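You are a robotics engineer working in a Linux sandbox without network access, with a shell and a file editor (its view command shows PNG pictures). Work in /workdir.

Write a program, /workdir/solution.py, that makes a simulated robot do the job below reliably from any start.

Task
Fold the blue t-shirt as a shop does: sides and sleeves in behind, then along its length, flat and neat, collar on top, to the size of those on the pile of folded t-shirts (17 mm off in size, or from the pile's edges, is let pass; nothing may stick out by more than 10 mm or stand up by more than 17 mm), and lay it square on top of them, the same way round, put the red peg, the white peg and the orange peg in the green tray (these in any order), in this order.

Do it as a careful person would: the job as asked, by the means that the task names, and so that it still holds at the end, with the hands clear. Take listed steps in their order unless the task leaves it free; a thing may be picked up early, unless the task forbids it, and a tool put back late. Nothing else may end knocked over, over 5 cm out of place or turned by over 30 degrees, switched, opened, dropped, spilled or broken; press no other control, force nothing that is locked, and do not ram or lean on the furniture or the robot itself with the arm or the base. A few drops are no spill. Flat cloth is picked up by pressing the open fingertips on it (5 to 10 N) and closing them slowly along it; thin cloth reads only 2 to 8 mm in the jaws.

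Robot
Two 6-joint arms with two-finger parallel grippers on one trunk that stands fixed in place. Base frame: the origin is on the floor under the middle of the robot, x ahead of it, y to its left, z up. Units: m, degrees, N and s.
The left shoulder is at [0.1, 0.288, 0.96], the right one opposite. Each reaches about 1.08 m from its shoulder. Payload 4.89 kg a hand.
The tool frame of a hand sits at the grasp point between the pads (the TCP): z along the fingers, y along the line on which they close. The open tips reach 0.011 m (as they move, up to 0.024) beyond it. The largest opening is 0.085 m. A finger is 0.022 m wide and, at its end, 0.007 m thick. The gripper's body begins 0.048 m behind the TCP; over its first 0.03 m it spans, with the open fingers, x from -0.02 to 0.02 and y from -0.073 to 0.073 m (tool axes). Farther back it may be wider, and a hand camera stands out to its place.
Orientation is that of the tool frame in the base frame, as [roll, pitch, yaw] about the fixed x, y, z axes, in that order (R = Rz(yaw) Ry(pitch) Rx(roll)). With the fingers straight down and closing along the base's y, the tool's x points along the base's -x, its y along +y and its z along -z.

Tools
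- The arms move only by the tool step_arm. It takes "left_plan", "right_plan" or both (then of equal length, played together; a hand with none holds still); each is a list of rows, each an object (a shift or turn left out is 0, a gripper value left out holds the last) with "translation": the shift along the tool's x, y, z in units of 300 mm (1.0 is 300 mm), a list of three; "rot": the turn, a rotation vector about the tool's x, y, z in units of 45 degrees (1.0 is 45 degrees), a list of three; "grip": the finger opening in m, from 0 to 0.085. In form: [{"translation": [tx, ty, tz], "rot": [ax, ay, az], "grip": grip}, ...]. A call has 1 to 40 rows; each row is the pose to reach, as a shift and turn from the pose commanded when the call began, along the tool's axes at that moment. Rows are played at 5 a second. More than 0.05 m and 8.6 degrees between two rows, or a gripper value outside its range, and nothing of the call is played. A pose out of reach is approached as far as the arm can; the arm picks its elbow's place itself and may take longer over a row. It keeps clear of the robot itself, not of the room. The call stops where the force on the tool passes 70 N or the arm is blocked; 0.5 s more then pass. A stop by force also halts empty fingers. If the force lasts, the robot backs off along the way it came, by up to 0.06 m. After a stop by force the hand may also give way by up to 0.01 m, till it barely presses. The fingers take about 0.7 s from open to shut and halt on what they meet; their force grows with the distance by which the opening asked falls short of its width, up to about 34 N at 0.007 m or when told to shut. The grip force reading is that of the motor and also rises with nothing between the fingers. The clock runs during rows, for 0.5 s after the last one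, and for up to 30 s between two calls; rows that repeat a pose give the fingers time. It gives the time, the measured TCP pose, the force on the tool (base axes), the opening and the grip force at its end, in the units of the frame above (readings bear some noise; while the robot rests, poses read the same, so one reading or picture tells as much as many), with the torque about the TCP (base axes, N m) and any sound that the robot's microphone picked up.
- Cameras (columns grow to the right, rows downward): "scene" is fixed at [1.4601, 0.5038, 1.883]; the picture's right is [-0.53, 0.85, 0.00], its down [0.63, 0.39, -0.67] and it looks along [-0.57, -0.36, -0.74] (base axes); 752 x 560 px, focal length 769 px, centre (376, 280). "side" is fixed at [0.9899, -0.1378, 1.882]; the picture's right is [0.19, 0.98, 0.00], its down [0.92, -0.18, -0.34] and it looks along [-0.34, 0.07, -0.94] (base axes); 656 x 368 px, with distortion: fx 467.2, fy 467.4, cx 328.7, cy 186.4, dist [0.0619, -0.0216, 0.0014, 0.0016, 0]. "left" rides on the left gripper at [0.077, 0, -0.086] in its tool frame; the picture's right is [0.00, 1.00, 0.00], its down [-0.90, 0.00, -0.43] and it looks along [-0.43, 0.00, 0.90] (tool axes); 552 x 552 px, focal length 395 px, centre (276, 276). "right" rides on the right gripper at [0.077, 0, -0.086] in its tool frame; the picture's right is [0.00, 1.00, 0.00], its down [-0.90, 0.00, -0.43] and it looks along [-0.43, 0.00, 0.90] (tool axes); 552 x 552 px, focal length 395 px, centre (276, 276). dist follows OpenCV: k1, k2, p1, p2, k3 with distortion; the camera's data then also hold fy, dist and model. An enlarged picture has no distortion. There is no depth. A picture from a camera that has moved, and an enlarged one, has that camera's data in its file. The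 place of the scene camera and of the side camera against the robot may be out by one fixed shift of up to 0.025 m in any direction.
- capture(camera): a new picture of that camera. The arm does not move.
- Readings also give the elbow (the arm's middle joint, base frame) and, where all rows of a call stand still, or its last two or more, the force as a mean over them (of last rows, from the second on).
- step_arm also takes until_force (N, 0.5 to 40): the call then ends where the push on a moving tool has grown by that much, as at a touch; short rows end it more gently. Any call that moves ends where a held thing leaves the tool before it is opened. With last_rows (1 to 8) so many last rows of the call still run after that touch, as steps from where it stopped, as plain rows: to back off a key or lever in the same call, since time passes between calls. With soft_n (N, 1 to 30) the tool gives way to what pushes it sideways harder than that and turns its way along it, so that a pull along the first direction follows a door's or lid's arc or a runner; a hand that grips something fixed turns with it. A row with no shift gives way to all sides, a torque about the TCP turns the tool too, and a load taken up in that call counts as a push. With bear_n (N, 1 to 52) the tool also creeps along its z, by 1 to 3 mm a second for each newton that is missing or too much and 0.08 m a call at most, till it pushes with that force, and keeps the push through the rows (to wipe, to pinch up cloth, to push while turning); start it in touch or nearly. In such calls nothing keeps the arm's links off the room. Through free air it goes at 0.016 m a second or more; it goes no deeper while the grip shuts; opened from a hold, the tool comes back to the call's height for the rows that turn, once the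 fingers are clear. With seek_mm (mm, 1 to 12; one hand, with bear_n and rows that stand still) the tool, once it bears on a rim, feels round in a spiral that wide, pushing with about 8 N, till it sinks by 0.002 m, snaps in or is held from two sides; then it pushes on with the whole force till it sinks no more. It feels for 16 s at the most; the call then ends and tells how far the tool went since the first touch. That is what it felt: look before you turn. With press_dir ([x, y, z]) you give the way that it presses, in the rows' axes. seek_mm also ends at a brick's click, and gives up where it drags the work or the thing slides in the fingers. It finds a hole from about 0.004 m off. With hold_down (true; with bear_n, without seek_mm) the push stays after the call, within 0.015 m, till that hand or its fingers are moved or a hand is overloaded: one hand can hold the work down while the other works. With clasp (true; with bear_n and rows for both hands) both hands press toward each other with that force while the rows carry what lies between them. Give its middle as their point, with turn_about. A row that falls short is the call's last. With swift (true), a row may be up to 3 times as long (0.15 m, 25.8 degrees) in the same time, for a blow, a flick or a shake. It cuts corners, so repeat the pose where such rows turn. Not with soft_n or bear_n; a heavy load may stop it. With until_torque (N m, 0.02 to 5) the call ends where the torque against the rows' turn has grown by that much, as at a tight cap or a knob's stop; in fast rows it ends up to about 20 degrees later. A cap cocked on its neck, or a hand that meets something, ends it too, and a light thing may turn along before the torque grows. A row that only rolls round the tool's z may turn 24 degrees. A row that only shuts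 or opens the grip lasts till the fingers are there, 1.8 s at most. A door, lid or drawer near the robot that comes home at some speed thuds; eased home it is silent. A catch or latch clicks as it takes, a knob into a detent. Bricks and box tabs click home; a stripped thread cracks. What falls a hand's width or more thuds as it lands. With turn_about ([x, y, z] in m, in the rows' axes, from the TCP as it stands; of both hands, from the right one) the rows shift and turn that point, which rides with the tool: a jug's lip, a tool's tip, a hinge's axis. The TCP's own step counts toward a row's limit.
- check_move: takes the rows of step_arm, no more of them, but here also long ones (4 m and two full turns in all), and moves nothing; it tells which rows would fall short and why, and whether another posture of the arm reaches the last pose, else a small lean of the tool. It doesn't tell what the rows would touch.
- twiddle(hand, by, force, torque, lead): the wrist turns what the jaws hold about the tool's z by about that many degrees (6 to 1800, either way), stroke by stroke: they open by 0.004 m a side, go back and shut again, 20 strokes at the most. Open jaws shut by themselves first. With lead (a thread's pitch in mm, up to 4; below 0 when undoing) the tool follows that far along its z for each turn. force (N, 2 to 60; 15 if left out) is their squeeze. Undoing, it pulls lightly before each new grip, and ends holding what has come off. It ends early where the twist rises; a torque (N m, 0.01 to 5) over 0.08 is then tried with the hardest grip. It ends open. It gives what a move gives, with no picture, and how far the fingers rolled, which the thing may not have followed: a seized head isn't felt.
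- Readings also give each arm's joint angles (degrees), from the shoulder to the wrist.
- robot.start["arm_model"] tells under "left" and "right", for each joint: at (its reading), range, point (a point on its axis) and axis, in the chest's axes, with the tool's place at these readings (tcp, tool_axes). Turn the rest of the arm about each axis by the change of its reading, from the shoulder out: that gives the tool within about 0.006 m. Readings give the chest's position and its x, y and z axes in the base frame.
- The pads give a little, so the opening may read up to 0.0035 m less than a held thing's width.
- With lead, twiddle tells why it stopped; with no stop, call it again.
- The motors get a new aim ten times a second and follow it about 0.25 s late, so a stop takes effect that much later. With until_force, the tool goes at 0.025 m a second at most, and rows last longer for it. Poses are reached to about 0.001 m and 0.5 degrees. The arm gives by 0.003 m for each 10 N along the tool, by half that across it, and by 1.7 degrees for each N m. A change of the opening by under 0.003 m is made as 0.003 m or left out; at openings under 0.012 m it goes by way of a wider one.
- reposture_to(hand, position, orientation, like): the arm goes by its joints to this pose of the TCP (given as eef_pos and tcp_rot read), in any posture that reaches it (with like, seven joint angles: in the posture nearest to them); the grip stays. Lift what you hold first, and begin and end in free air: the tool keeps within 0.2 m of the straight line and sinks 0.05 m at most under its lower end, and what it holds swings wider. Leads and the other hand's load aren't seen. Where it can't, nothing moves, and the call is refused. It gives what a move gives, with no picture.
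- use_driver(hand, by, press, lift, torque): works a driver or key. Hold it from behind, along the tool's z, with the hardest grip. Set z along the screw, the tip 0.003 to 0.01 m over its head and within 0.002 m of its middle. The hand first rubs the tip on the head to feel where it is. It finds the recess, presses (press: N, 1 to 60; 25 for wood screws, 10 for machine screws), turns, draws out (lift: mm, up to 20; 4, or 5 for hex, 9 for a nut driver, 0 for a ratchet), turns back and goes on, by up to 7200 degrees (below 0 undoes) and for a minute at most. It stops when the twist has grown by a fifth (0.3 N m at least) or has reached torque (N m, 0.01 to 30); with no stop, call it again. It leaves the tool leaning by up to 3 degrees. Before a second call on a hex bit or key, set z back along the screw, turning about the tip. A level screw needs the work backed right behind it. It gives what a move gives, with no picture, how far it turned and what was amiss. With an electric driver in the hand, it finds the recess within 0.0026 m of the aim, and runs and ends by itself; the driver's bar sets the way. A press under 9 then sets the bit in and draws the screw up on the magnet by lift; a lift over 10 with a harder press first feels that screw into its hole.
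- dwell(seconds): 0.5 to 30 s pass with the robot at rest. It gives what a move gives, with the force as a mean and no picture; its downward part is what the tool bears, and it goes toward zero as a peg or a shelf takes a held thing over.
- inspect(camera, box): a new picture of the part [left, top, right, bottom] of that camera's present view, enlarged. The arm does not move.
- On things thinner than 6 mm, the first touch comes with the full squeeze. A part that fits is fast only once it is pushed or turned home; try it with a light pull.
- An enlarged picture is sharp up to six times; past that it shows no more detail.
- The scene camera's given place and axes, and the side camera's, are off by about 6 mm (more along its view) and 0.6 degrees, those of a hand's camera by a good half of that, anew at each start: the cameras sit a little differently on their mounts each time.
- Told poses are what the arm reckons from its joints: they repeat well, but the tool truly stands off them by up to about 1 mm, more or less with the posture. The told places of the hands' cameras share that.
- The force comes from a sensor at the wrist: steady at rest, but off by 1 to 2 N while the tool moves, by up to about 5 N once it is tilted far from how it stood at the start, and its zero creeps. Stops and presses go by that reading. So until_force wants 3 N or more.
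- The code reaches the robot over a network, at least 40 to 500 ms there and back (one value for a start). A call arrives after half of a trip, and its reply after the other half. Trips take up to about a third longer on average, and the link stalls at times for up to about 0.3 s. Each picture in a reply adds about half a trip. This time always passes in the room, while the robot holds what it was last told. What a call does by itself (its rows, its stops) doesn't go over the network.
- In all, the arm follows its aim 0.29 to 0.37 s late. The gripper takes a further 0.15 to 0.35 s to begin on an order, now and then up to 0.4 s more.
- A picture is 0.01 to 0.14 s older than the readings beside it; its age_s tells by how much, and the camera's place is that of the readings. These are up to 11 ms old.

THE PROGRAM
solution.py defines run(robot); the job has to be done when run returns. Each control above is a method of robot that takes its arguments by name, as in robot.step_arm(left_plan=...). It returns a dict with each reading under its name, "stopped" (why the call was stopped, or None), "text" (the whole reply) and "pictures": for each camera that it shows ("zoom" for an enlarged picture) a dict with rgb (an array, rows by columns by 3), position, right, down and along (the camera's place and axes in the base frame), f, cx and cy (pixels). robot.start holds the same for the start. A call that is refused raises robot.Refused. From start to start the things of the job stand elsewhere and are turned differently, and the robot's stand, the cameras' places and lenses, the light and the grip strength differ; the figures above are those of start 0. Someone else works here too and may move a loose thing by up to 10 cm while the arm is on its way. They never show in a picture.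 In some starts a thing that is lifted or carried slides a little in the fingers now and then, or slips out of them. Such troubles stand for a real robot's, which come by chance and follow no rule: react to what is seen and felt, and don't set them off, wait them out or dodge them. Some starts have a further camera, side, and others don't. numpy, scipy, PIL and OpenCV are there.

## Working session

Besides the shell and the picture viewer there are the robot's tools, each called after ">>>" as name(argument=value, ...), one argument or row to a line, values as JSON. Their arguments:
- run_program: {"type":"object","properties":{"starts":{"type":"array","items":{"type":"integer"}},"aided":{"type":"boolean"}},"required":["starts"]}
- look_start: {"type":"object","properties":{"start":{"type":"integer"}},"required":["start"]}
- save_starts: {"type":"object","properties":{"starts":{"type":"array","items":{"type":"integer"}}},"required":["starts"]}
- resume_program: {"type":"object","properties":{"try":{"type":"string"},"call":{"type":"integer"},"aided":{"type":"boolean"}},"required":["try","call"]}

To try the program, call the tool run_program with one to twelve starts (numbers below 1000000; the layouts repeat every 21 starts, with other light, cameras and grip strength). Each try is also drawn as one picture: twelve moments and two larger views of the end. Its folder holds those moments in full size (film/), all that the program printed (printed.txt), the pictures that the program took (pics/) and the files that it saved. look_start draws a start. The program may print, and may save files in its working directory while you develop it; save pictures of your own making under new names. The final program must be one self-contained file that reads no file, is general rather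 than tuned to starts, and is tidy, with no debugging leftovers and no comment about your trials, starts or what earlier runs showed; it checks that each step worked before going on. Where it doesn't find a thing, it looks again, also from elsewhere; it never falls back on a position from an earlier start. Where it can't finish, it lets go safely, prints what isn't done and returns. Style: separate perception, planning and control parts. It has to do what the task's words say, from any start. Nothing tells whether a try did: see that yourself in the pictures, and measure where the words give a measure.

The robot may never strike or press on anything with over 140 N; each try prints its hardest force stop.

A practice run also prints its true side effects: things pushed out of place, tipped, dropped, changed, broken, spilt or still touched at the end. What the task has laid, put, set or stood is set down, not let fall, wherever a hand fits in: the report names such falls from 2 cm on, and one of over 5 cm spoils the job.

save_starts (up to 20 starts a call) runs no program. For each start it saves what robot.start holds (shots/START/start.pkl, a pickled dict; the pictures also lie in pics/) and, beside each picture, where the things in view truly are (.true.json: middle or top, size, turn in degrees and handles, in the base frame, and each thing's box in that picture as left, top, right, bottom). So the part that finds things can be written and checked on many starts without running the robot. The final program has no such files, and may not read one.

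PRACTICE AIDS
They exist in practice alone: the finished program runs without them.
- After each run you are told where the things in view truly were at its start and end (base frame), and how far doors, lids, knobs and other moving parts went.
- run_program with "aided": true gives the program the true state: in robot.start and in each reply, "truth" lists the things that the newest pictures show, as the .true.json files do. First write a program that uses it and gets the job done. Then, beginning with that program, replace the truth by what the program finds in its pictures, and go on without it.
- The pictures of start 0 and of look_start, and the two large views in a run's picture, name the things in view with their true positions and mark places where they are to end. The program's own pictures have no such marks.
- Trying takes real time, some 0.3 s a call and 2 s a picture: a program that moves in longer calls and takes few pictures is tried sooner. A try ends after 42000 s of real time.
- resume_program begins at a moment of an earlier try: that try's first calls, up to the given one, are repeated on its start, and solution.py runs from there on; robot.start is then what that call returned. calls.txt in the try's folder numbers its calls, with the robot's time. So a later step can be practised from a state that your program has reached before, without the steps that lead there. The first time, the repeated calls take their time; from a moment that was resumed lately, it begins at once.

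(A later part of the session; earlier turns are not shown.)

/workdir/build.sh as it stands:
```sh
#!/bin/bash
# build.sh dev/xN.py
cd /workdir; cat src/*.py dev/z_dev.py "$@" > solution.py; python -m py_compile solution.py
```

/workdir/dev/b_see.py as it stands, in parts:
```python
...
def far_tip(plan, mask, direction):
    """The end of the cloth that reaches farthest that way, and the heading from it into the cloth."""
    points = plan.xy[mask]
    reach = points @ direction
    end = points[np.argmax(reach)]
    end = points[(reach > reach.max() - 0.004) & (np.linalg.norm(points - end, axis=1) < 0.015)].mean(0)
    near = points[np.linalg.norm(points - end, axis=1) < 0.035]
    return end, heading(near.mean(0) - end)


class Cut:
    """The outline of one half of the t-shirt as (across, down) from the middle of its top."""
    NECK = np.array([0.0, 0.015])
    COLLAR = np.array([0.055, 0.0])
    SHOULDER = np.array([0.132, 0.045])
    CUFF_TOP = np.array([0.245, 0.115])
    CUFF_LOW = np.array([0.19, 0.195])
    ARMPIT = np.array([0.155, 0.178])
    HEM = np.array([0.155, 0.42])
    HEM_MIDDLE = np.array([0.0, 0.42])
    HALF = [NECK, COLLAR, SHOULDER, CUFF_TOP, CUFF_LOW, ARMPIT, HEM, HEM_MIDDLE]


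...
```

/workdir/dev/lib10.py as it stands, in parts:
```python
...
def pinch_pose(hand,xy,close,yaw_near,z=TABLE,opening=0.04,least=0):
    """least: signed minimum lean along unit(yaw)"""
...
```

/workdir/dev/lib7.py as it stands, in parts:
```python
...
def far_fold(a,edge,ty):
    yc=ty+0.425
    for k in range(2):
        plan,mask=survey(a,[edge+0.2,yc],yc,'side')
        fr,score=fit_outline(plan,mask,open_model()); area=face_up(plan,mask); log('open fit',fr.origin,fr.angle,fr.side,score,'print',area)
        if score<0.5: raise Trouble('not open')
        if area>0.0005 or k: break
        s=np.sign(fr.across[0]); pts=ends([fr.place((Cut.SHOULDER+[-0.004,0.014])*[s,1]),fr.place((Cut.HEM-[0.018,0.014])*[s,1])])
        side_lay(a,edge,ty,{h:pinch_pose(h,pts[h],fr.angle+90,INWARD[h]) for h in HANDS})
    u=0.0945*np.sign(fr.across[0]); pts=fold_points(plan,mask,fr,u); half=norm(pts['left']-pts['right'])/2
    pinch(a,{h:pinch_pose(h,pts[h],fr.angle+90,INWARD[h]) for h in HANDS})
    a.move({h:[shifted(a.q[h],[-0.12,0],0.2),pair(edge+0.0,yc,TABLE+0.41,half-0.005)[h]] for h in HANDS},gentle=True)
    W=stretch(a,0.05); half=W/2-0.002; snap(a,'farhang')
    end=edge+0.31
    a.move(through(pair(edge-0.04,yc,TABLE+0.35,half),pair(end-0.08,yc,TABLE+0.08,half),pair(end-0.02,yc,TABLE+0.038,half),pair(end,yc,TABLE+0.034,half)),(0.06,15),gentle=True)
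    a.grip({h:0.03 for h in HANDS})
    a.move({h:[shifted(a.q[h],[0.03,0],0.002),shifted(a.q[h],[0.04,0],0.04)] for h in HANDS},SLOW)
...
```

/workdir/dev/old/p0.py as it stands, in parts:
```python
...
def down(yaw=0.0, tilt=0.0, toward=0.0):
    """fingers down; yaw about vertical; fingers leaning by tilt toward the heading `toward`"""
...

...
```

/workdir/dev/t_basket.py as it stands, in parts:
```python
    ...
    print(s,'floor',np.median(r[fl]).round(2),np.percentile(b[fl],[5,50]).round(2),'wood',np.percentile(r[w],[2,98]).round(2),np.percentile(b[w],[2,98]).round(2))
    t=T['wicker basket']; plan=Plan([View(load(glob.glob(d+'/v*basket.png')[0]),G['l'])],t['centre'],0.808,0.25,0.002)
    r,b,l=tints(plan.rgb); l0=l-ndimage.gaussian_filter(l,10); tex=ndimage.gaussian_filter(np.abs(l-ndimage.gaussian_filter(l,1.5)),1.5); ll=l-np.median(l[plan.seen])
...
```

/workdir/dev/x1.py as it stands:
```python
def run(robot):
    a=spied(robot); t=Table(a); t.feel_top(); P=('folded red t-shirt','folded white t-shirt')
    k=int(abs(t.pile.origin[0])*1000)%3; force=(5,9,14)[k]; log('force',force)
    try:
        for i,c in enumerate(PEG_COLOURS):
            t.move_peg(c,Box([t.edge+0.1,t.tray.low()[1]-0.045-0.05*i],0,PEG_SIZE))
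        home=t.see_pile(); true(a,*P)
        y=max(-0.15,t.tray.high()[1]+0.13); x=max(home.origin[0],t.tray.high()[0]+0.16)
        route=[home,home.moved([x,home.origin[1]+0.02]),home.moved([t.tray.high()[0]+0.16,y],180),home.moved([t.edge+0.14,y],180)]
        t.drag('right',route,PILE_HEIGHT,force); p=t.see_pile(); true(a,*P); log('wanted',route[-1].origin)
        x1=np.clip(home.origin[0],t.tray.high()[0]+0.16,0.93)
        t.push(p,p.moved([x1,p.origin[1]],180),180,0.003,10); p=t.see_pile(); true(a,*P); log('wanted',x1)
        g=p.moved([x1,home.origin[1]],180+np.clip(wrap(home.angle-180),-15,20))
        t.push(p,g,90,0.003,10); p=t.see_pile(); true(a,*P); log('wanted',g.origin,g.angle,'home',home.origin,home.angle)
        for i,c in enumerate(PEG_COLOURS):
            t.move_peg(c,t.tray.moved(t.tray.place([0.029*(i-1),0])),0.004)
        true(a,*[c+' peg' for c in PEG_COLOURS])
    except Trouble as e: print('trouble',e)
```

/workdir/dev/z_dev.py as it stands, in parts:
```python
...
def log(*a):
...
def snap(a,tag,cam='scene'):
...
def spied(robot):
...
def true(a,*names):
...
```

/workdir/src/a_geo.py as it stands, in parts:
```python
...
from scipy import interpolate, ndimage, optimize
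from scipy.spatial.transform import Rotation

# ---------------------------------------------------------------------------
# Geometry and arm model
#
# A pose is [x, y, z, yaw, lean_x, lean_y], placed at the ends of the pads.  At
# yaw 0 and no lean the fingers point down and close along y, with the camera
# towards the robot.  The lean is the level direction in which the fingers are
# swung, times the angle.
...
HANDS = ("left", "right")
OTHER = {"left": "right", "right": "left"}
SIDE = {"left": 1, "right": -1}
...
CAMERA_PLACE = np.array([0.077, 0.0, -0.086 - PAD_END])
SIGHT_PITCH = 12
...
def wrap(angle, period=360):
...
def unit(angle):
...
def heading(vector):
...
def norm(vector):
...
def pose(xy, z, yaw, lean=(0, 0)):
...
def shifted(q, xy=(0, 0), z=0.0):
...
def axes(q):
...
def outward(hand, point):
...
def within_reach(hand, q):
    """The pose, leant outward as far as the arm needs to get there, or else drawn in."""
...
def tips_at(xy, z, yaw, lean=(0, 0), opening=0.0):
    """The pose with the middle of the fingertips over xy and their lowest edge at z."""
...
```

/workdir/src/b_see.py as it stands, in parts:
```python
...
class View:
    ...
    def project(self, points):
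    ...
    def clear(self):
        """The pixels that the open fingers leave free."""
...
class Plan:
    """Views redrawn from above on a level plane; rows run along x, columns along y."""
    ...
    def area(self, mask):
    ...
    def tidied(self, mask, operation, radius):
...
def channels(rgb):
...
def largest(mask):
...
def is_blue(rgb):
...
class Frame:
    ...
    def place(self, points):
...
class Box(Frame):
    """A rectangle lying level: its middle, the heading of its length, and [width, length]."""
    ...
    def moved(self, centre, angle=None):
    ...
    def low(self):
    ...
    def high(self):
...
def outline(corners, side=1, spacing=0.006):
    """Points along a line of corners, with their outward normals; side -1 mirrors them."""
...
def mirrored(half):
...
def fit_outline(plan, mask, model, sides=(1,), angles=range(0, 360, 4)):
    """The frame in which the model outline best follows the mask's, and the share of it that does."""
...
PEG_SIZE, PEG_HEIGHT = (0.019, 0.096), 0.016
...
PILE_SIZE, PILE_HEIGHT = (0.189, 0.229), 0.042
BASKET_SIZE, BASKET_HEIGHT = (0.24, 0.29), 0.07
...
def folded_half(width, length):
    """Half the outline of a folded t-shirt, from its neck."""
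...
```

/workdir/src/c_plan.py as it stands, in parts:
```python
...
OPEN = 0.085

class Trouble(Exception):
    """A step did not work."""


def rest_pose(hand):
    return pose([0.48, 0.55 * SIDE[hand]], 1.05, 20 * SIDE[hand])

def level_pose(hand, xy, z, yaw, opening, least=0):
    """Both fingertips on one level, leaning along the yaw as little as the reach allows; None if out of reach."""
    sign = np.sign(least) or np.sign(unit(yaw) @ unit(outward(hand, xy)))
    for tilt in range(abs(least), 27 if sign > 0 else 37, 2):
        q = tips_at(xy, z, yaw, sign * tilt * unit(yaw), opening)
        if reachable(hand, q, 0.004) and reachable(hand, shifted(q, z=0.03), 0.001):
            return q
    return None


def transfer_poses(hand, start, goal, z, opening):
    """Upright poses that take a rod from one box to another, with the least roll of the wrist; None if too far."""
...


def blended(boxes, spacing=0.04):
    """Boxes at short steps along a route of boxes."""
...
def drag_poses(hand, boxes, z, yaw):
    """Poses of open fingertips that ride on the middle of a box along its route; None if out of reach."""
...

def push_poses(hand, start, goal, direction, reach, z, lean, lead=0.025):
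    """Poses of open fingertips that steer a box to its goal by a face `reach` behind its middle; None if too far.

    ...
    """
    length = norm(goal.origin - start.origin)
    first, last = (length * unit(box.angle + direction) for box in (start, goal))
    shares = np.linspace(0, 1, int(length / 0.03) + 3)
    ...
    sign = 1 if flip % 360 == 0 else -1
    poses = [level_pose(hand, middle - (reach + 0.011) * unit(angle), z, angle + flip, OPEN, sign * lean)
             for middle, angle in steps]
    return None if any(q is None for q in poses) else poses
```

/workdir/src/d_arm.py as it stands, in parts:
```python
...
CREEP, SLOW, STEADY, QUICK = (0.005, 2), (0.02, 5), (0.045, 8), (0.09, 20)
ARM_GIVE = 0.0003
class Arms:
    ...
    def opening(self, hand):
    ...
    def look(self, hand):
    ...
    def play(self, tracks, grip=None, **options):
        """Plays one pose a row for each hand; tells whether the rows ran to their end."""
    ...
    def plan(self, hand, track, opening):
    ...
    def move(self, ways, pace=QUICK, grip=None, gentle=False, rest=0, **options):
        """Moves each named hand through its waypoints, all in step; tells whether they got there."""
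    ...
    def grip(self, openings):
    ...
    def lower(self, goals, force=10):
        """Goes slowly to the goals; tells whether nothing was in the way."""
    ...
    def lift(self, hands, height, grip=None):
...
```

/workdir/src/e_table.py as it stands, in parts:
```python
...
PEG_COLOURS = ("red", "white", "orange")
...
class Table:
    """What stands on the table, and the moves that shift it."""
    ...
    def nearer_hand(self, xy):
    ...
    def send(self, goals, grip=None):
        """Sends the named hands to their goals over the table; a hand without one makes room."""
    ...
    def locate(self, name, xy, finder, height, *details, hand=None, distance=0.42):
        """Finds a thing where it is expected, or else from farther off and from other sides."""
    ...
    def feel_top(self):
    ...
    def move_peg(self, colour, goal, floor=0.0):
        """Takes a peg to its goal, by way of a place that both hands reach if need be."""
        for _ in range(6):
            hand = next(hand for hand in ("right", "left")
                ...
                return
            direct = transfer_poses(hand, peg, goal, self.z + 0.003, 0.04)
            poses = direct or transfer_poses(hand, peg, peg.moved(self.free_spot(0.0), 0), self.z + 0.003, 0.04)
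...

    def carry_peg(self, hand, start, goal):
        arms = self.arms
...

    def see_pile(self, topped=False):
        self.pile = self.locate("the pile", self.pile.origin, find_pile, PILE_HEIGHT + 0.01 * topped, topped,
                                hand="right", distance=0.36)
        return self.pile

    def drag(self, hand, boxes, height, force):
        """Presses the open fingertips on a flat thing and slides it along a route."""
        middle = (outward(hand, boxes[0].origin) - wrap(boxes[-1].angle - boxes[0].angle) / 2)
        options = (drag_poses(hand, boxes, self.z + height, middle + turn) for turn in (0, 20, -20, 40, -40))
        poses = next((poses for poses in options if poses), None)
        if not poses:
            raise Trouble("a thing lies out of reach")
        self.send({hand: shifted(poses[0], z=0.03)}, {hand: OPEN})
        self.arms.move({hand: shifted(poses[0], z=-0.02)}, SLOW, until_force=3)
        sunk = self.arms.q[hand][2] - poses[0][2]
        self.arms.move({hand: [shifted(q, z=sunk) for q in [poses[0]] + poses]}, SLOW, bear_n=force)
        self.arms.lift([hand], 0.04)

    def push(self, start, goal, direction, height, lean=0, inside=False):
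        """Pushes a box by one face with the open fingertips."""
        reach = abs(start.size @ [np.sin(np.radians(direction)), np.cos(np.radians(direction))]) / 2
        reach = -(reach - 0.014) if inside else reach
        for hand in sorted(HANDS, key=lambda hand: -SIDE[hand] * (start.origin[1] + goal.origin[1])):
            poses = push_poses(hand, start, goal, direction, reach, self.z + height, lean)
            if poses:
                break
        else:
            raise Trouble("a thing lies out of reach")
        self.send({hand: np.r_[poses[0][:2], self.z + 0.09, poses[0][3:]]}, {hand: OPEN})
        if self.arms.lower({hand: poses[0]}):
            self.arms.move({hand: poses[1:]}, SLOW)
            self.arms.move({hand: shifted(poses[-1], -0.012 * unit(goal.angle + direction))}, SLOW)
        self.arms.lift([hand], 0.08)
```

View /workdir/tmp/a.png

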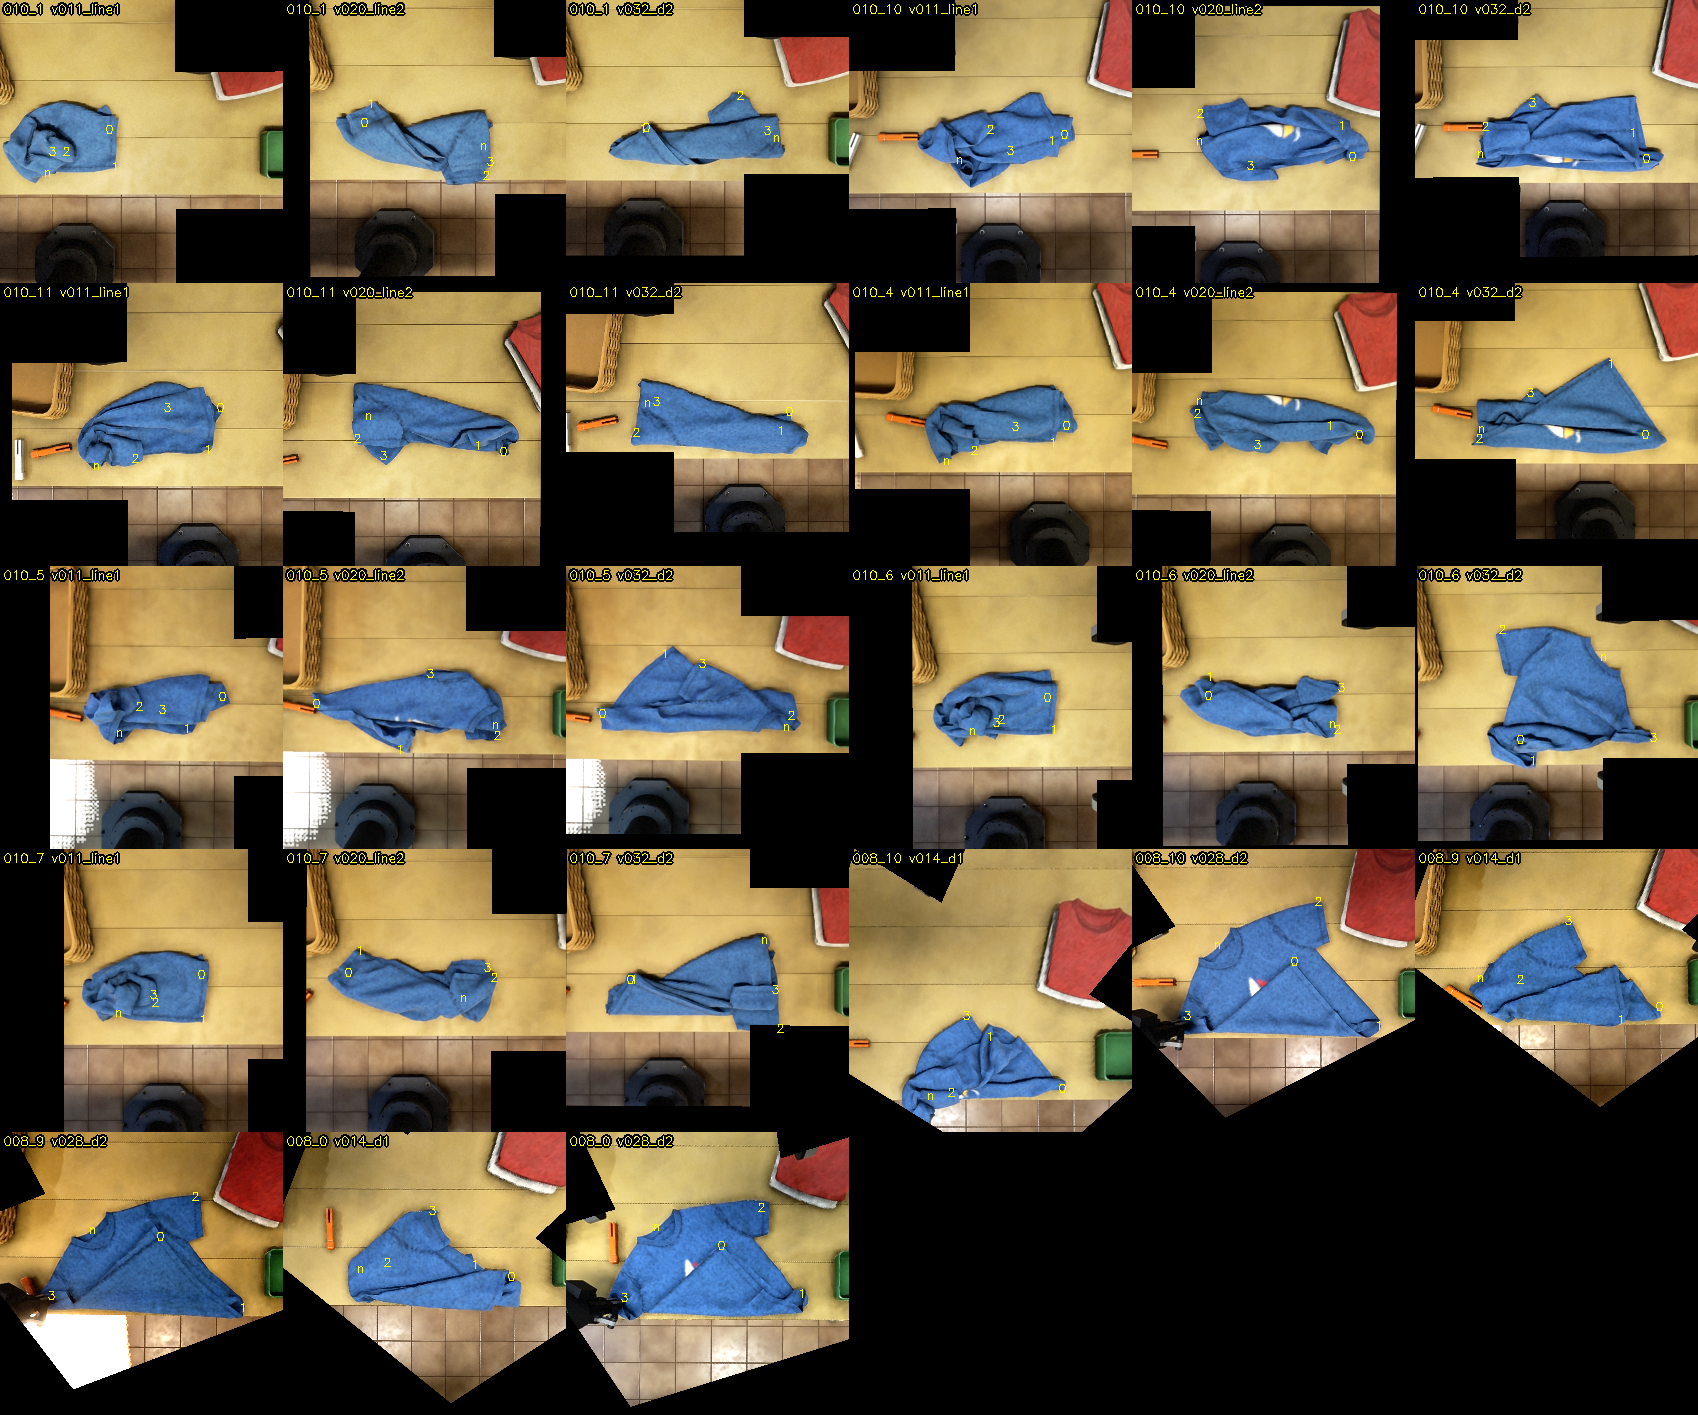

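```bash
cd /workdir
cat >> src/b_see.py <<'EOF'


# ---------------------------------------------------------------------------
# Perception: the t-shirt
# ---------------------------------------------------------------------------

class Cut:
    """The outline of one half of the t-shirt as (across, down) from the middle of its top."""
    NECK = np.array([0.0, 0.015])
    COLLAR = np.array([0.055, 0.0])
    SHOULDER = np.array([0.132, 0.045])
    CUFF_TOP = np.array([0.245, 0.115])
    CUFF_LOW = np.array([0.19, 0.195])
    ARMPIT = np.array([0.155, 0.178])
    HEM = np.array([0.155, 0.42])
    HEM_MIDDLE = np.array([0.0, 0.42])
    HALF = [NECK, COLLAR, SHOULDER, CUFF_TOP, CUFF_LOW, ARMPIT, HEM, HEM_MIDDLE]


DIAGONAL = np.vstack([outline(Cut.HALF[:6] + [(Cut.ARMPIT + Cut.HEM) / 2]), outline(Cut.HALF[:3], -1)])
SPREAD = np.vstack([outline(Cut.HALF), outline(Cut.HALF[:2] + [(0.09, 0.02)], -1),
                    outline([(0.09, Cut.HEM[1]), Cut.HEM_MIDDLE], -1)])


class Cloth:
    """The t-shirt as it lies in a plan."""

    def __init__(self, plan):
        self.plan, self.frame, self.share = plan, None, 0.0
        self.blue = plan.tidied(is_blue(plan.rgb) & plan.seen, cv2.MORPH_OPEN, 0.002)
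        self.mask = ndimage.binary_fill_holes(largest(self.blue))
        self.points = plan.xy[self.mask]

    def fit(self, model, sides=(1, -1), angles=range(0, 360, 4)):
        self.frame, self.share = fit_outline(self.plan, self.mask, model, sides, angles)
        log('   fit', self.frame.origin, round(self.frame.angle, 1), self.frame.side, round(self.share, 2))  #dev
        return self.share

    def tip(self, direction):
        """The end of the cloth that reaches farthest that way, and the heading from it into the cloth."""
        reach = self.points @ direction
        distance = np.linalg.norm(self.points - self.points[np.argmax(reach)], axis=1)
        end = self.points[(reach > reach.max() - 0.004) & (distance < 0.015)].mean(0)
        near = self.points[np.linalg.norm(self.points - end, axis=1) < 0.035]
        return end, heading(near.mean(0) - end)

    def edge(self, through, direction, width=0.012):
        """Where a line leaves the cloth; all in the fitted frame."""
        direction = np.asarray(direction) / norm(direction)
        local = self.frame.local(self.points) - through
        band = local[np.abs(local @ [direction[1], -direction[0]]) < width] @ direction
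        if len(band) < 20:
            raise Trouble("the t-shirt does not lie as expected")
        return through + direction * (np.sort(band)[-int(width / self.plan.step)] + self.plan.step / 2)

    def shows_print(self):
        inner = self.plan.tidied(self.mask, cv2.MORPH_ERODE, 0.01)
        light = self.plan.rgb.max(-1)
        printed = inner & ~self.blue & (light > 0.7 * np.median(light[self.mask]))
        return self.plan.area(self.plan.tidied(printed, cv2.MORPH_OPEN, 0.002)) > 0.0005


def hanging_mask(view):
    """The t-shirt in a view from the side, where it may be too dark to look blue."""
    red, green, blue = channels(view.rgb)
    dark = (green < 0.45 * np.percentile(green, 75)) & (blue > 1.08 * red) & (blue > green)
    mask = (is_blue(view.rgb) | dark) & view.clear()
    return ndimage.binary_fill_holes(largest(ndimage.binary_opening(mask, iterations=2)))


def lowest_in_view(view, axis):
    """The lowest point of the hanging t-shirt, taken to lie in the upright plane through the axis; or None."""
    rays = view.rays(view.pixels()[hanging_mask(view)])
    normal = np.r_[axis - view.place[:2], 0]
    points = view.place + rays * (normal @ normal / np.maximum(rays @ normal, 1e-4))[:, None]
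    points = points[np.linalg.norm(points[:, :2] - axis, axis=1) < 0.2]
    return points[np.argsort(points[:, 2])[:20]].mean(0) if len(points) > 200 else None


def lowest_in_views(views, near):
    """The point to pinch just above the hanging t-shirt's lowest tip, carved from several views; or None."""
    span = np.arange(-0.12, 0.12, 0.004)
    points = near + np.stack(np.meshgrid(span, span, span[10:-10]), -1).reshape(-1, 3)
    for view in views:
        mask = np.pad(ndimage.binary_dilation(hanging_mask(view), iterations=3), 1)
        pixels = np.clip(np.round(view.project(points)).astype(int) + 1, 0, np.array(mask.shape[::-1]) - 1)
        points = points[mask[pixels[:, 1], pixels[:, 0]]]
    if len(points) < 50:
        return None
    tip = points[np.argsort(points[:, 2])[:4]].mean(0)
    offsets = points - tip
    above = points[(np.abs(offsets[:, 2] - 0.018) < 0.005) & (np.linalg.norm(offsets[:, :2], axis=1) < 0.03)]
    return above.mean(0) if len(above) else None
EOF
python - <<'EOF'
s=open('/workdir/src/c_plan.py').read()
s=s.replace('''class Trouble(Exception):
    """A step did not work."""


''','')
s=s.replace('''def level_pose(hand, xy, z, yaw, opening, least=0):
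    """Both fingertips on one level, leaning along the yaw as little as the reach allows; None if out of reach."""
    sign = np.sign(least) or np.sign(unit(yaw) @ unit(outward(hand, xy)))
    for tilt in range(abs(least), 27 if sign > 0 else 37, 2):''','''def level_pose(hand, xy, z, yaw, opening, least=0, spare=0):
    """Both fingertips on one level, leaning along the yaw as little as the reach allows; None if out of reach.

    The lean is less where it brings the camera down, unless there is room to spare under it.
    """
    sign = np.sign(least) or np.sign(unit(yaw) @ unit(outward(hand, xy)))
    for tilt in range(abs(least), (27 if sign > 0 else 37) + spare, 2):''')
s=s.replace('''def transfer_poses''','''def pinch_pose(hand, xy, z, closing, yaw_near, opening, least=0):
    """The pose that closes along a heading, or as nearly so as the reach allows."""
    for off in sorted(range(-90, 90, 5), key=abs):
        q = level_pose(hand, xy, z, yaw_near + wrap(closing + off - 90 - yaw_near, 180), opening, least)
        if q is not None:
            if off: log('   pinch off', hand, off)  #dev
            return q
    raise Trouble("a part of the t-shirt lies out of reach")


def hang_pose(hand, point, lean=None):
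    """A hand that points away from its shoulder, the flatter the higher it is."""
    away = outward(hand, point)
    return pose(point, point[2], away, (lean or np.interp(point[2], [0.9, 1.35], [30, 70])) * unit(away))


def side_look_pose(hand, target, turn):
    """A view of a hanging tip from a little above, so that the table is behind it."""
    away = outward(hand, target) - SIDE[hand] * turn
    q = pose((0, 0), 0, away, (66 - SIGHT_PITCH) * unit(away))
    q[:3] = target - 0.28 * np.r_[np.sin(np.radians(66)) * unit(away), -np.cos(np.radians(66))] - axes(q) @ CAMERA_PLACE
    return q


def pair(x, y, z, half, lean, edgewise):
    """Both hands side by side, holding a sheet that hangs across the robot; edgewise, their pads lie in it."""
    poses = {}
    for hand in HANDS:
        across = y + SIDE[hand] * half
        point = np.array([min(x, SHOULDER[hand][0] + np.sqrt(1.06 ** 2 - (across - SHOULDER[hand][1]) ** 2)), across, z])
        poses[hand] = pose(point, z, 90 * SIDE[hand], (lean, 0)) if edgewise else hang_pose(hand, point, lean)
    return poses


def through(*stations):
    return {hand: [station[hand] for station in stations] for hand in stations[0]}


def by_side(points):
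    return dict(zip(HANDS, sorted(points, key=lambda point: -point[1])))


def transfer_poses''')
s=s.replace("def push_poses(hand, start, goal, direction, reach, z, lean, lead=0.025):","def push_poses(hand, start, goal, direction, reach, z, lean, spare, lead=0.025):").replace("OPEN, sign * lean)","OPEN, sign * lean, spare)")
s=s.replace("first, last = (length * unit(box.angle + direction) for box in (start, goal))","first, last = (length * unit(box.angle + direction) for box in (start, goal))")
open('/workdir/src/c_plan.py','w').write(s)
s=open('/workdir/src/a_geo.py').read()
s=s.replace('''from scipy.spatial.transform import Rotation

''','''from scipy.spatial.transform import Rotation


class Trouble(Exception):
    """A step did not work."""


''')
open('/workdir/src/a_geo.py','w').write(s)
s=open('/workdir/src/e_table.py').read()
s=s.replace('''            direct = transfer_poses(''','''            if self.clear_of_basket(hand, peg):
                continue
            direct = transfer_poses(''').replace('for _ in range(6):','for _ in range(8):')
s=s.replace('''    def carry_peg''','''    def clear_of_basket(self, hand, peg):
        """Slides a peg away from the basket if the hand would not fit between them; tells whether it had to."""
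        gaps = self.basket.gap(peg.place([[0.07, 0.02], [0.07, -0.02], [-0.07, 0.02], [-0.07, -0.02]]))
        if gaps.min() > 0:
            return False
        self.pegs[next(c for c, box in self.pegs.items() if box is peg)] = goal = peg.moved(
            peg.place([(gaps.min() - 0.01) * (1 if np.argmin(gaps) < 2 else -1), 0]))
        away = heading(goal.origin - peg.origin)
        yaw = outward(hand, peg.origin) + wrap(away - outward(hand, peg.origin), 180)
        self.slide(hand, [tips_at(box.origin, self.z + PEG_HEIGHT, yaw, opening=0.04) for box in (peg, goal)], 0.04, 4)
        return True

    def carry_peg''')
s=s[:s.index('    def see_pile')]+'''    def see_pile(self, topped=False):
        self.pile = self.locate("the pile", self.pile.origin, find_pile, PILE_HEIGHT + 0.008 * topped, topped,
                                hand="right", distance=0.36)
        return self.pile

    def see_basket(self):
        self.basket = self.locate("the basket", self.basket.origin, find_basket, BASKET_HEIGHT, hand="left")
        return self.basket

    def slide(self, hand, poses, opening, force):
        """Presses the open fingertips on a flat thing and takes it along through the poses."""
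        self.send({hand: shifted(poses[0], z=0.04)}, {hand: opening})
        self.arms.move({hand: shifted(poses[0], z=-0.02)}, SLOW, until_force=3)
        sunk = self.arms.q[hand][2] - poses[0][2] - force * ARM_GIVE
        self.arms.move({hand: [shifted(q, z=sunk) for q in [poses[0]] + poses]}, (0.015, 5), bear_n=force)
        self.arms.lift([hand], 0.05)

    def drag(self, hand, boxes, height, force):
        middle = outward(hand, boxes[0].origin) - wrap(boxes[-1].angle - boxes[0].angle) / 2
        options = (drag_poses(hand, boxes, self.z + height, middle + turn) for turn in (0, 20, -20, 40, -40, 60, -60))
        poses = next((poses for poses in options if poses), None)
        if not poses:
            raise Trouble("a thing lies out of reach")
        self.slide(hand, poses, OPEN, force)

    def push(self, start, goal, direction, height, lean=0, inside=False):
        """Pushes a box by one face with the open fingertips."""
        reach = abs(start.size @ [np.sin(np.radians(direction)), np.cos(np.radians(direction))]) / 2
        reach = -(reach - 0.025) if inside else reach
        for hand in sorted(HANDS, key=lambda hand: -SIDE[hand] * (start.origin[1] + goal.origin[1])):
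            poses = push_poses(hand, start, goal, direction, reach, self.z + height, lean, 14 * (height > 0.03))
            if poses:
                break
        else:
            raise Trouble("a thing lies out of reach")
        self.send({hand: np.r_[poses[0][:2], self.z + 0.1, poses[0][3:]]}, {hand: OPEN})
        if self.arms.lower({hand: poses[0]}):
            self.arms.move({hand: poses[1:]}, SLOW)
            self.arms.move({hand: shifted(poses[-1], -0.012 * unit(goal.angle + direction))}, SLOW)
        self.arms.lift([hand], 0.08)
'''
open('/workdir/src/e_table.py','w').write(s)
EOF
cat > src/f_shirt.py <<'EOF'


# ---------------------------------------------------------------------------
# The job: the t-shirt
# ---------------------------------------------------------------------------

FOLDED_WIDTH, FOLDED_LENGTH = 0.186, 0.218


class Shirt:
    """The moves that spread and fold the t-shirt, with its collar to the right, at the table's near edge."""

    def __init__(self, table, y):
        self.table, self.arms, self.y = table, table.arms, y
        self.z, self.edge = table.z, table.edge

    def see(self, xy=None, height=0.004, distance=0.58):
        xy = [self.edge + 0.2, self.y] if xy is None else xy
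        view = self.table.view(self.table.nearer_hand(xy), xy, self.z, distance)
        cloth = Cloth(Plan([view], xy, self.z + height, 0.75 * distance, 0.002 if distance > 0.45 else 0.0015))
        if cloth.plan.area(cloth.mask) < 0.008:
            raise Trouble("the t-shirt was not found")
        return cloth

    def pinch(self, poses, opening=0.04):
        """Presses the open fingertips on the cloth and closes them."""
        arms = self.arms
        self.table.send({hand: np.r_[q[:2], q[2] + 0.06, q[3:]] for hand, q in poses.items()},
                        dict.fromkeys(poses, opening))
        free = {hand: arms.force(hand)[2] for hand in poses}
        depth = 0.005 * arms.lower({hand: shifted(q, z=0.004) for hand, q in poses.items()}, 12)
        steps = dict.fromkeys(poses, depth)
        for _ in range(6):
            arms.play({hand: [shifted(arms.q[hand], z=-step)] for hand, step in steps.items()})
            pressed = {hand: arms.force(hand)[2] - free[hand] for hand in poses}
            steps = {hand: 0.003 if force < 1.2 else (7 - force) * ARM_GIVE
                     for hand, force in pressed.items() if not 4.5 < force < 11}
            if not steps:
                break
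        arms.grip(dict.fromkeys(poses, 0))

    def carry(self, ways, pace=QUICK, rest=0):
        """Moves hands that hold the cloth."""
        arrived = self.arms.move(ways, pace, gentle=True, rest=rest)
        if any(self.arms.opening(hand) < 0.0012 for hand in ways):
            raise Trouble("the t-shirt is not in the fingers")
        if not arrived:
            raise Trouble(f"a move with the t-shirt was stopped: {self.arms.reply['stopped']}")

    def stretch(self, most):
        """Draws the hands apart till the cloth is taut; gives half their distance."""
        arms = self.arms
        arms.move({hand: shifted(arms.q[hand], [0, SIDE[hand] * most / 2]) for hand in HANDS}, CREEP, until_force=3)
        log('   span', norm(arms.q["left"][:3] - arms.q["right"][:3]))  #dev
        return norm(arms.q["left"][:3] - arms.q["right"][:3]) / 2

    def lay(self, y, half, drop, edgewise):
        """Lays the hanging sheet down towards the robot and lets go."""
        end = self.edge + 0.045
        leans = np.linspace(30, 38, 7) if edgewise else np.linspace(45, 20, 7)
        stations = [pair(end + z + 0.015, y, self.z + z, half, lean, edgewise)
                    for z, lean in zip(np.linspace(drop, 0.04, 6), leans)]
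        self.carry({hand: shifted(q, [0.005, 0], 0.03) for hand, q in stations[0].items()}, rest=2)
        self.carry(through(*stations, pair(end, y, self.z + 0.016, half, leans[-1], edgewise)), (0.06, 15))
        self.let_go()

    def let_go(self):
        arms = self.arms
        arms.play({hand: [shifted(arms.q[hand], z=0.004)] * 3 for hand in HANDS}, dict.fromkeys(HANDS, 0.028))
        arms.move({hand: shifted(arms.q[hand], -0.04 * axes(arms.q[hand])[:2, 2], 0.03) for hand in HANDS}, STEADY)

    def smooth_off(self, onward, height, opening=0.025):
        """Lets go and strokes the freed edge flat, with the fingertips at that height."""
        arms = self.arms
        arms.play({hand: [shifted(arms.q[hand], z=0.003)] * 3 for hand in HANDS}, dict.fromkeys(HANDS, opening))
        ways = {}
        for hand in HANDS:
            q = arms.q[hand]
            lean = q[4:] - 0.7 * onward * (q[4:] @ onward)
            ways[hand] = [tips_at(q[:2] + way * onward, self.z + z, q[3], lean, opening)
                          for way, z in ((0.025, height), (0.06, height), (0.07, height + 0.03))]
        arms.move(ways, SLOW)

    def out_of_basket(self):
        arms, hand = self.arms, "left"
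        for depth in (0.057, 0.04, 0.025):
            view = self.table.view(hand, self.table.basket.origin, self.z, 0.42)
            middle = Cloth(Plan([view], self.table.basket.origin, self.z + 0.05, 0.26)).points.mean(0)
            grasp = within_reach(hand, hang_pose(hand, np.r_[middle, self.z + depth], 22))
            self.table.send({hand: shifted(grasp, z=0.07)}, {hand: 0.04})
            arms.lower({hand: grasp})
            arms.grip({hand: 0})
            arms.lift([hand], 0.1)
            if arms.opening(hand) > 0.0012:
                return self.carry({hand: hang_pose(hand, np.r_[middle - [0.04, 0], self.z + 0.48])})
        raise Trouble("the t-shirt could not be taken from the basket")

    def take_far_tip(self, cloth):
        end, inward = cloth.tip(np.array([1, 0]))
        point = end + 0.016 * unit(inward)
        self.pinch({"right": pinch_pose("right", point, self.z, inward + 90, outward("right", point), 0.04)})
        self.carry({"right": hang_pose("right", np.r_[point - [0.05, 0], self.z + 0.3])})

    def catch_lowest(self, holder, y, length):
        """Lets the t-shirt hang from one hand and takes its lowest tip with the other."""
        arms, hand = self.arms, OTHER[holder]
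        axis, top, tip = np.array([self.edge + 0.12, y]), self.z + 0.12 + length, None
        arms.robot.tag = 'hang'  #dev
        for _ in range(4):
            self.carry({holder: hang_pose(holder, np.r_[axis, top])}, rest=2)
            tip = np.r_[axis, self.z + 0.13] if tip is None else tip
            arms.move({hand: side_look_pose(hand, tip, 42)}, grip={hand: OPEN}, rest=3)
            views = [arms.look(hand)]
            tip = lowest_in_view(views[0], axis)
            log('   lowest', tip)  #dev
            if tip is None or not 0.1 < tip[2] - self.z < 0.18:
                top, tip = top + (-0.1 if tip is None else self.z + 0.13 - tip[2]), None
                continue
            arms.move({hand: side_look_pose(hand, tip, -5)})
            views.append(arms.look(hand))
            point = lowest_in_views(views, tip)
            log('   catch', point)  #dev
            if point is not None:
                grasp = pose(point, point[2], arms.q[hand][3], 62 * unit(arms.q[hand][3]))
                grasp[:3] += 0.018 * axes(grasp)[:, 2]
                arms.move({hand: [shifted(grasp, -0.08 * unit(grasp[3])), grasp]}, STEADY)
                arms.grip({hand: 0})
                if arms.opening(hand) > 0.0012:
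                    return
                arms.move({hand: shifted(grasp, -0.1 * unit(grasp[3]))}, STEADY, {hand: OPEN})
        raise Trouble("the lowest tip of the t-shirt was not caught")

    def lay_across(self, holder, y):
        """Brings the hand at the top and the hand at the lowest tip level, and lays the t-shirt down."""
        top, bottom = self.arms.q[holder][:3], self.arms.q[OTHER[holder]][:3]
        half, ways = norm(top - bottom) / 2 - 0.02, {hand: [] for hand in HANDS}
        for share in (0.33, 0.67, 1):
            middle = (top + bottom) / 2 * (1 - share) + share * np.array([self.edge + 0.22, y, self.z + 0.4])
            arm = half * np.array([0, SIDE[holder] * np.sin(share * np.pi / 2), np.cos(share * np.pi / 2)])
            ways[holder].append(hang_pose(holder, middle + arm))
            ways[OTHER[holder]].append(hang_pose(OTHER[holder], middle - arm))
        self.carry(ways)
        half = self.stretch(0.16) - 0.004
        snap(self.arms, 'dhang')  #dev
        self.lay(y, half, 0.29, False)

    def lay_by_side(self, poses, span, drop):
        self.pinch(poses)
        lifted = {hand: shifted(self.arms.q[hand], [-0.03, -SIDE[hand] * 0.005], 0.15) for hand in HANDS}
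        self.carry(through(lifted, pair(self.edge + 0.2, self.y, self.z + drop + 0.06, span / 2, 30, True)))
        half = self.stretch(0.1) - 0.003
        snap(self.arms, 'sidehang')  #dev
        self.lay(self.y, half, drop, True)

    def side_poses(self, frame, points):
        return {hand: pinch_pose(hand, point, self.z, frame.angle + 90, 90 * SIDE[hand], 0.04)
                for hand, point in by_side(frame.place(points)).items()}

    def open_diagonal(self, cloth):
        """From a t-shirt laid down by a cuff and the opposite hem corner, lays it down by one side."""
        corner, inward = cloth.tip(np.array([0, 1]))
        shoulder = cloth.frame.place(Cut.SHOULDER + [-0.004, 0.014])
        self.lay_by_side({"left": pinch_pose("left", corner + 0.014 * unit(inward), self.z, inward + 90, 90, 0.04),
                          "right": pinch_pose("right", shoulder, self.z, cloth.frame.angle + 90, -90, 0.04)},
                         0.33, 0.39)

    def hem_corner(self, cloth):
        hem = cloth.edge([0.11, 0.3], [0, 1])[1]
        return np.array([cloth.edge([0, hem - 0.025], [1, 0])[0], hem])

    def turn_sheet(self, cloth):
        points = [Cut.SHOULDER + [-0.004, 0.014], self.hem_corner(cloth) - [0.018, 0.014]]
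        self.lay_by_side(self.side_poses(cloth.frame, points), 0.33, 0.39)

    def fold_first_side(self, cloth):
        """Lifts the face-up t-shirt by the far fold line and lays it face down, the flap on top."""
        points = [[0.096, 0.04], self.hem_corner(cloth) - [0.058, 0.016]]
        self.lay_by_side(self.side_poses(cloth.frame, points), points[1][1] - 0.055, 0.33)

    def fold_second_side(self, cloth):
        """Turns the far side over by its cuff and its hem corner."""
        frame, corner = cloth.frame, self.hem_corner(cloth)
        downs = np.linspace(0.06, corner[1] - 0.03, 5)
        near = np.polyfit(downs, [cloth.edge([0, down], [-1, 0])[0] for down in downs], 1)
        log('   near', near, 'corner', corner)  #dev
        sleeve = (Cut.CUFF_TOP - Cut.SHOULDER) / norm(Cut.CUFF_TOP - Cut.SHOULDER)
        if VARIANT['cuff'] == 0:
            cuff, slant = cloth.edge((Cut.CUFF_TOP + Cut.CUFF_LOW) / 2, sleeve, 0.015) - 0.014 * sleeve, heading(sleeve)
        else:
            cuff, slant = frame.local(cloth.tip(frame.across)[0]) - [0.018, 0], 0
        log('   cuff', cuff)  #dev
        holds = {"right": (cuff, slant), "left": (corner - [0.012, 0.022], 0)}
        poses = {hand: pinch_pose(hand, frame.place(point), self.z, heading(frame.place(unit(slant)) - frame.origin),
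                                  90 * SIDE[hand], 0.035) for hand, (point, slant) in holds.items()}
        self.pinch(poses, 0.035)
        ways = {hand: [] for hand in HANDS}
        for hand, (point, slant) in holds.items():
            fold = np.polyval(near, point[1]) + FOLDED_WIDTH
            radius, q = point[0] - fold, poses[hand]
            twist = -2 * wrap(q[3] - frame.angle, 180)
            for share in (0.11, 0.28, 0.5, 0.72, 0.86, 1):
                across, up = radius * unit(180 * share)
                ways[hand].append(pose(frame.place([fold + across + VARIANT['short'] * share, point[1]]),
                                       self.z + 0.006 + 0.014 * share + 0.85 * up, q[3] + share * twist,
                                       q[4:] * (1 - share) + 40 * share * frame.across))
        self.carry(ways, STEADY)
        self.smooth_off(-frame.across, 0.01)

    def end_poses(self, cloth, down, inset, height, opening, far):
        """A near and a far hand on the corners of one end of the folded strip, leaning apart."""
        sides = [cloth.edge([0, np.clip(down, 0.05, Cut.HEM[1] - 0.04)], [sign, 0])[0] - sign * inset for sign in (1, -1)]
        points = sorted(cloth.frame.place([[side, down] for side in sides]), key=lambda point: point[0])
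        return {hand: pinch_pose(hand, point, self.z + height, cloth.frame.angle, 0, opening, least)
                for hand, point, least in zip((OTHER[far], far), points, (18, -10))}

    def fold_hem(self, cloth):
        """Brings the hem over to the shoulders."""
        frame = cloth.frame
        hold = cloth.edge([0, 0.3], [0, 1], 0.06)[1] - 0.014
        log('   hem', hold + 0.014, 'edges', np.array([[cloth.edge([0, v], [s, 0])[0] for v in np.linspace(0.05, 0.39, 5)] for s in (1, -1)]).round(3).tolist())  #dev
        poses = self.end_poses(cloth, hold, 0.024, 0.001, 0.04, "left" if self.y > -0.03 else "right")
        self.pinch(poses)
        ways = {hand: [] for hand in HANDS}
        radius = hold - FOLDED_LENGTH
        for hand, q in poses.items():
            across = frame.local(q[:2])[0]
            for share in (0.11, 0.28, 0.5, 0.72, 0.86, 1):
                along, up = radius * unit(180 * share)
                ways[hand].append(pose(frame.place([across, FOLDED_LENGTH + along + 0.016 * share]),
                                       self.z + 0.008 + 0.02 * share + 0.8 * up, q[3],
                                       q[4:] + 35 * max(1.5 * share - 0.5, 0) * frame.down))
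        self.carry(ways, STEADY)
        self.smooth_off(-frame.down, 0.02)

    def see_packet(self, xy, angle, height=0.012):
        cloth = self.see(xy, height, 0.36)
        cloth.fit(mirrored(folded_half(FOLDED_WIDTH, FOLDED_LENGTH)), (1,), range(int(angle) - 30, int(angle) + 31, 3))
        log('   packet', cloth.edge([0, 0.1], [0, 1], 0.06)[1], 'edges', np.array([[cloth.edge([0, v], [s, 0])[0] for v in np.linspace(0.04, 0.2, 5)] for s in (1, -1)]).round(3).tolist())  #dev
        return cloth

    def turn_onto(self, cloth, pile):
        """Lifts the face-down packet by its open end and lays it face up on the pile."""
        frame = cloth.frame
        poses = self.end_poses(cloth, VARIANT['hold'], 0.026, 0.005, 0.05, "right" if frame.origin[1] < 0.03 else "left")
        self.pinch(poses, 0.05)
        middle = np.mean([frame.local(q[:2])[0] for q in poses.values()])
        hanging = cloth.edge([0, 0.1], [0, 1], 0.06)[1] - VARIANT['hold'] - 0.018
        turn = wrap(pile.angle + 180 - frame.angle)

        def over_table(down, z, lean):
            return {hand: pose(frame.place([frame.local(q[:2])[0], down]), self.z + z, q[3], q[4:] + lean * frame.down)
                    for hand, q in poses.items()}

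        def over_pile(laid, z, lean):
            return {hand: pose(pile.place([middle - frame.local(q[:2])[0], 0.113 - laid]), self.z + PILE_HEIGHT + z,
                               q[3] + turn, q[4:] + lean * pile.down) for hand, q in poses.items()}

        self.carry(through(over_table(0.04, 0.05, 10), over_table(0.1, hanging, 5), over_table(0.08, hanging + 0.075, 0),
                           over_pile(-0.005, hanging + 0.03, 0)), STEADY, rest=3)
        snap(self.arms, 'turnhang')  #dev
        self.carry(through(over_pile(-0.005, hanging, 0), over_pile(0.3 * hanging, 0.82 * hanging, 12),
                           over_pile(0.75 * hanging, 0.4 * hanging, 28), over_pile(hanging, 0.02, 38)), (0.03, 6))
        snap(self.arms, 'laid')  #dev
        self.smooth_off(-pile.down, PILE_HEIGHT + 0.014, 0.03)
EOF
cat > dev/lay.py <<'EOF'
PEGS={0: [0.733, 0.391], 1: [0.669, 0.201], 2: [0.734, 0.434], 3: [0.719, 0.449], 4: [0.693, 0.719], 5: [0.692, 0.247], 6: [0.654, 0.245], 7: [0.707, 0.324], 8: [0.651, 0.222], 9: [0.675, 0.413], 10: [0.681, 0.488], 11: [0.715, 0.6], 12: [0.742, 0.236], 13: [0.694, 0.081], 14: [0.676, 0.232], 15: [0.697, 0.258], 16: [0.667, 0.075], 17: [0.654, 0.402], 18: [0.645, 0.436], 19: [0.671, 0.146]}
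def layout(a):
    c=np.array(a.robot.truth['red peg']['centre'][:2]); return min(PEGS,key=lambda i:np.linalg.norm(c-PEGS[i]))
EOF
cat > dev/x2.py <<'EOF'
VARIANT={}
def tag(a,t): a.robot.tag=t
def make_room(t):
    y=min(max(np.clip(t.pile.high()[1]+0.26,0,0.16),t.tray.high()[1]+0.27),t.basket.origin[1]-0.18)
    for i,c in enumerate(sorted(PEG_COLOURS,key=lambda c:t.pegs[c].origin[1])):
        if t.pegs[c].low()[1]<y+0.36: t.move_peg(c,Box([t.edge+0.1,t.tray.low()[1]-0.045-0.05*i],0,PEG_SIZE))
    log('stage',y); return y
def spread(t,s):
    a=t.arms
    for k in range(4):
        s.take_far_tip(cloth) if k else s.take_far_tip(s.first)
        s.catch_lowest('right',s.y,0.53); s.lay_across('right',s.y)
        tag(a,'d2'); cloth=s.see()
        if cloth.fit(DIAGONAL)>0.8 and cloth.frame.down[1]>0: break
    else: raise Trouble('no d2')
    s.open_diagonal(cloth)
    for k in range(4):
        tag(a,'side'); cloth=s.see(); cloth.fit(SPREAD); up=cloth.shows_print(); log('   print',up)
        if cloth.share<0.5 or cloth.frame.across[0]<0: raise Trouble('not open')
        if up and cloth.share>0.72: return cloth
        s.turn_sheet(cloth)
    raise Trouble('not flat')
def fold(t,s,cloth):
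    a=t.arms
    s.fold_first_side(cloth); tag(a,'one'); cloth=s.see(distance=0.52); cloth.fit(SPREAD)
    s.fold_second_side(cloth); tag(a,'strip'); cloth=s.see([t.edge+0.14,s.y],0.01,0.44); cloth.fit(mirrored(folded_half(FOLDED_WIDTH,Cut.HEM[1])),(1,),range(60,121,3))
    s.fold_hem(cloth); tag(a,'back'); return s.see_packet(cloth.frame.place([0,0.11]),cloth.frame.angle)
def stack(t,s,cloth,home):
    a=t.arms; P=('folded red t-shirt','folded white t-shirt')
    yo=max(t.tray.high()[1]+0.295,-0.05); box=Box(cloth.frame.place([0,0.11]),cloth.frame.angle,PILE_SIZE); goal=box.moved([t.edge+0.125,yo+0.11],90)
    hand=t.nearer_hand((box.origin+goal.origin)/2)
    t.slide(hand,[level_pose(hand,b.origin,t.z+0.012,b.angle-90,OPEN) for b in blended([box,goal])],OPEN,4)
    p=t.see_pile(); slot=p.moved([t.edge+0.12,yo-0.15],270); x=t.tray.high()[0]+0.165
    via=[p.moved([max(p.origin[0],x),p.origin[1]]),p.moved([x,min(t.tray.high()[1]+0.15,slot.origin[1])],270)] if p.origin[1]<t.tray.high()[1]+0.1 else [p.moved([x+0.03,slot.origin[1]],270)]
    t.drag('right',[p]+via+[slot],PILE_HEIGHT,15); t.pile=slot; p=t.see_pile(); true(a,*P)
    tag(a,'packet'); cloth=s.see_packet(goal.origin,90)
    s.turn_onto(cloth,p); tag(a,'pile'); s.see_packet(p.origin,p.angle,PILE_HEIGHT+0.01); true(a,*P)
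    back=[p]+via[::-1]+[home]
    if VARIANT['home']==0: t.drag('right',back,PILE_HEIGHT+0.01,15)
    else:
        g=home.moved([np.clip(home.origin[0],x,0.93),home.origin[1]],180+np.clip(wrap(home.angle-180),-10,20)); t.push(p,g,90,0.003,10)
    t.pile=home; t.see_pile(True); true(a,*P); log('home',home.origin,home.angle); tag(a,'pile'); s.see_packet(t.pile.origin,t.pile.angle,PILE_HEIGHT+0.01)
def run(robot):
    a=spied(robot); t=Table(a); t.feel_top(); n=layout(a); k=ORDER.index(n)
    VARIANT.update(cuff=k%2,short=(0.008,0.0)[k//2%2],hold=(0.028,0.02)[k//4%2],home=int(k%3==0)); log('layout',n,VARIANT)
    try:
        y=make_room(t); s=Shirt(t,y); home=t.see_pile(); basket=t.basket
        if home.high()[1]>y-0.25:
            goal=home.moved([max(home.origin[0],t.tray.high()[0]+0.16),home.origin[1]-(home.high()[1]-y+0.26)])
            t.drag('right',[home,home.moved([goal.origin[0],home.origin[1]]),goal],PILE_HEIGHT,15); t.pile=goal
        gap=min(y,basket.low()[1]-0.2); tag(a,'basket')
        s.out_of_basket(); s.catch_lowest('left',gap,0.4); s.lay_across('left',gap)
        if basket.low()[1]<y+0.3:
            b=t.see_basket(); goal=b.moved([t.edge+0.535,b.origin[1]+0.09*np.sin(np.radians(b.angle))],0); t.push(b,goal,0,0.035); t.basket=goal; t.see_basket(); true(a,'wicker basket')
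        tag(a,'d1'); s.first=s.see([t.edge+0.2,gap])
        stack(t,s,fold(t,s,spread(t,s)),home)
        if t.basket is not basket:
            b=t.see_basket(); t.push(b,basket,180 if 0 else 180,0.04,0,True) if 0 else pull(t,b,basket); t.basket=basket; t.see_basket(); true(a,'wicker basket'); log('wanted',basket.origin,basket.angle)
    except Trouble as e: print('trouble',e); log('TROUBLE',e); snap(a,'trouble')
def pull(t,b,basket): t.push(b,basket,180,0.04,0,True)
ORDER=[0,4,13,16,6,9,10,2,7,11,1,17]
EOF
./build.sh dev/lay.py dev/x2.py; cat dev/fake.py | head -5
```

```text
"""dry run: checks row limits and reach without the simulator"""
import sys,pickle,os,json
os.chdir('/workdir/tmp')
src=open('/workdir/solution.py').read(); G={}; exec(src,G); globals().update({k:v for k,v in G.items() if not k.startswith('__')})
class Fake:
```

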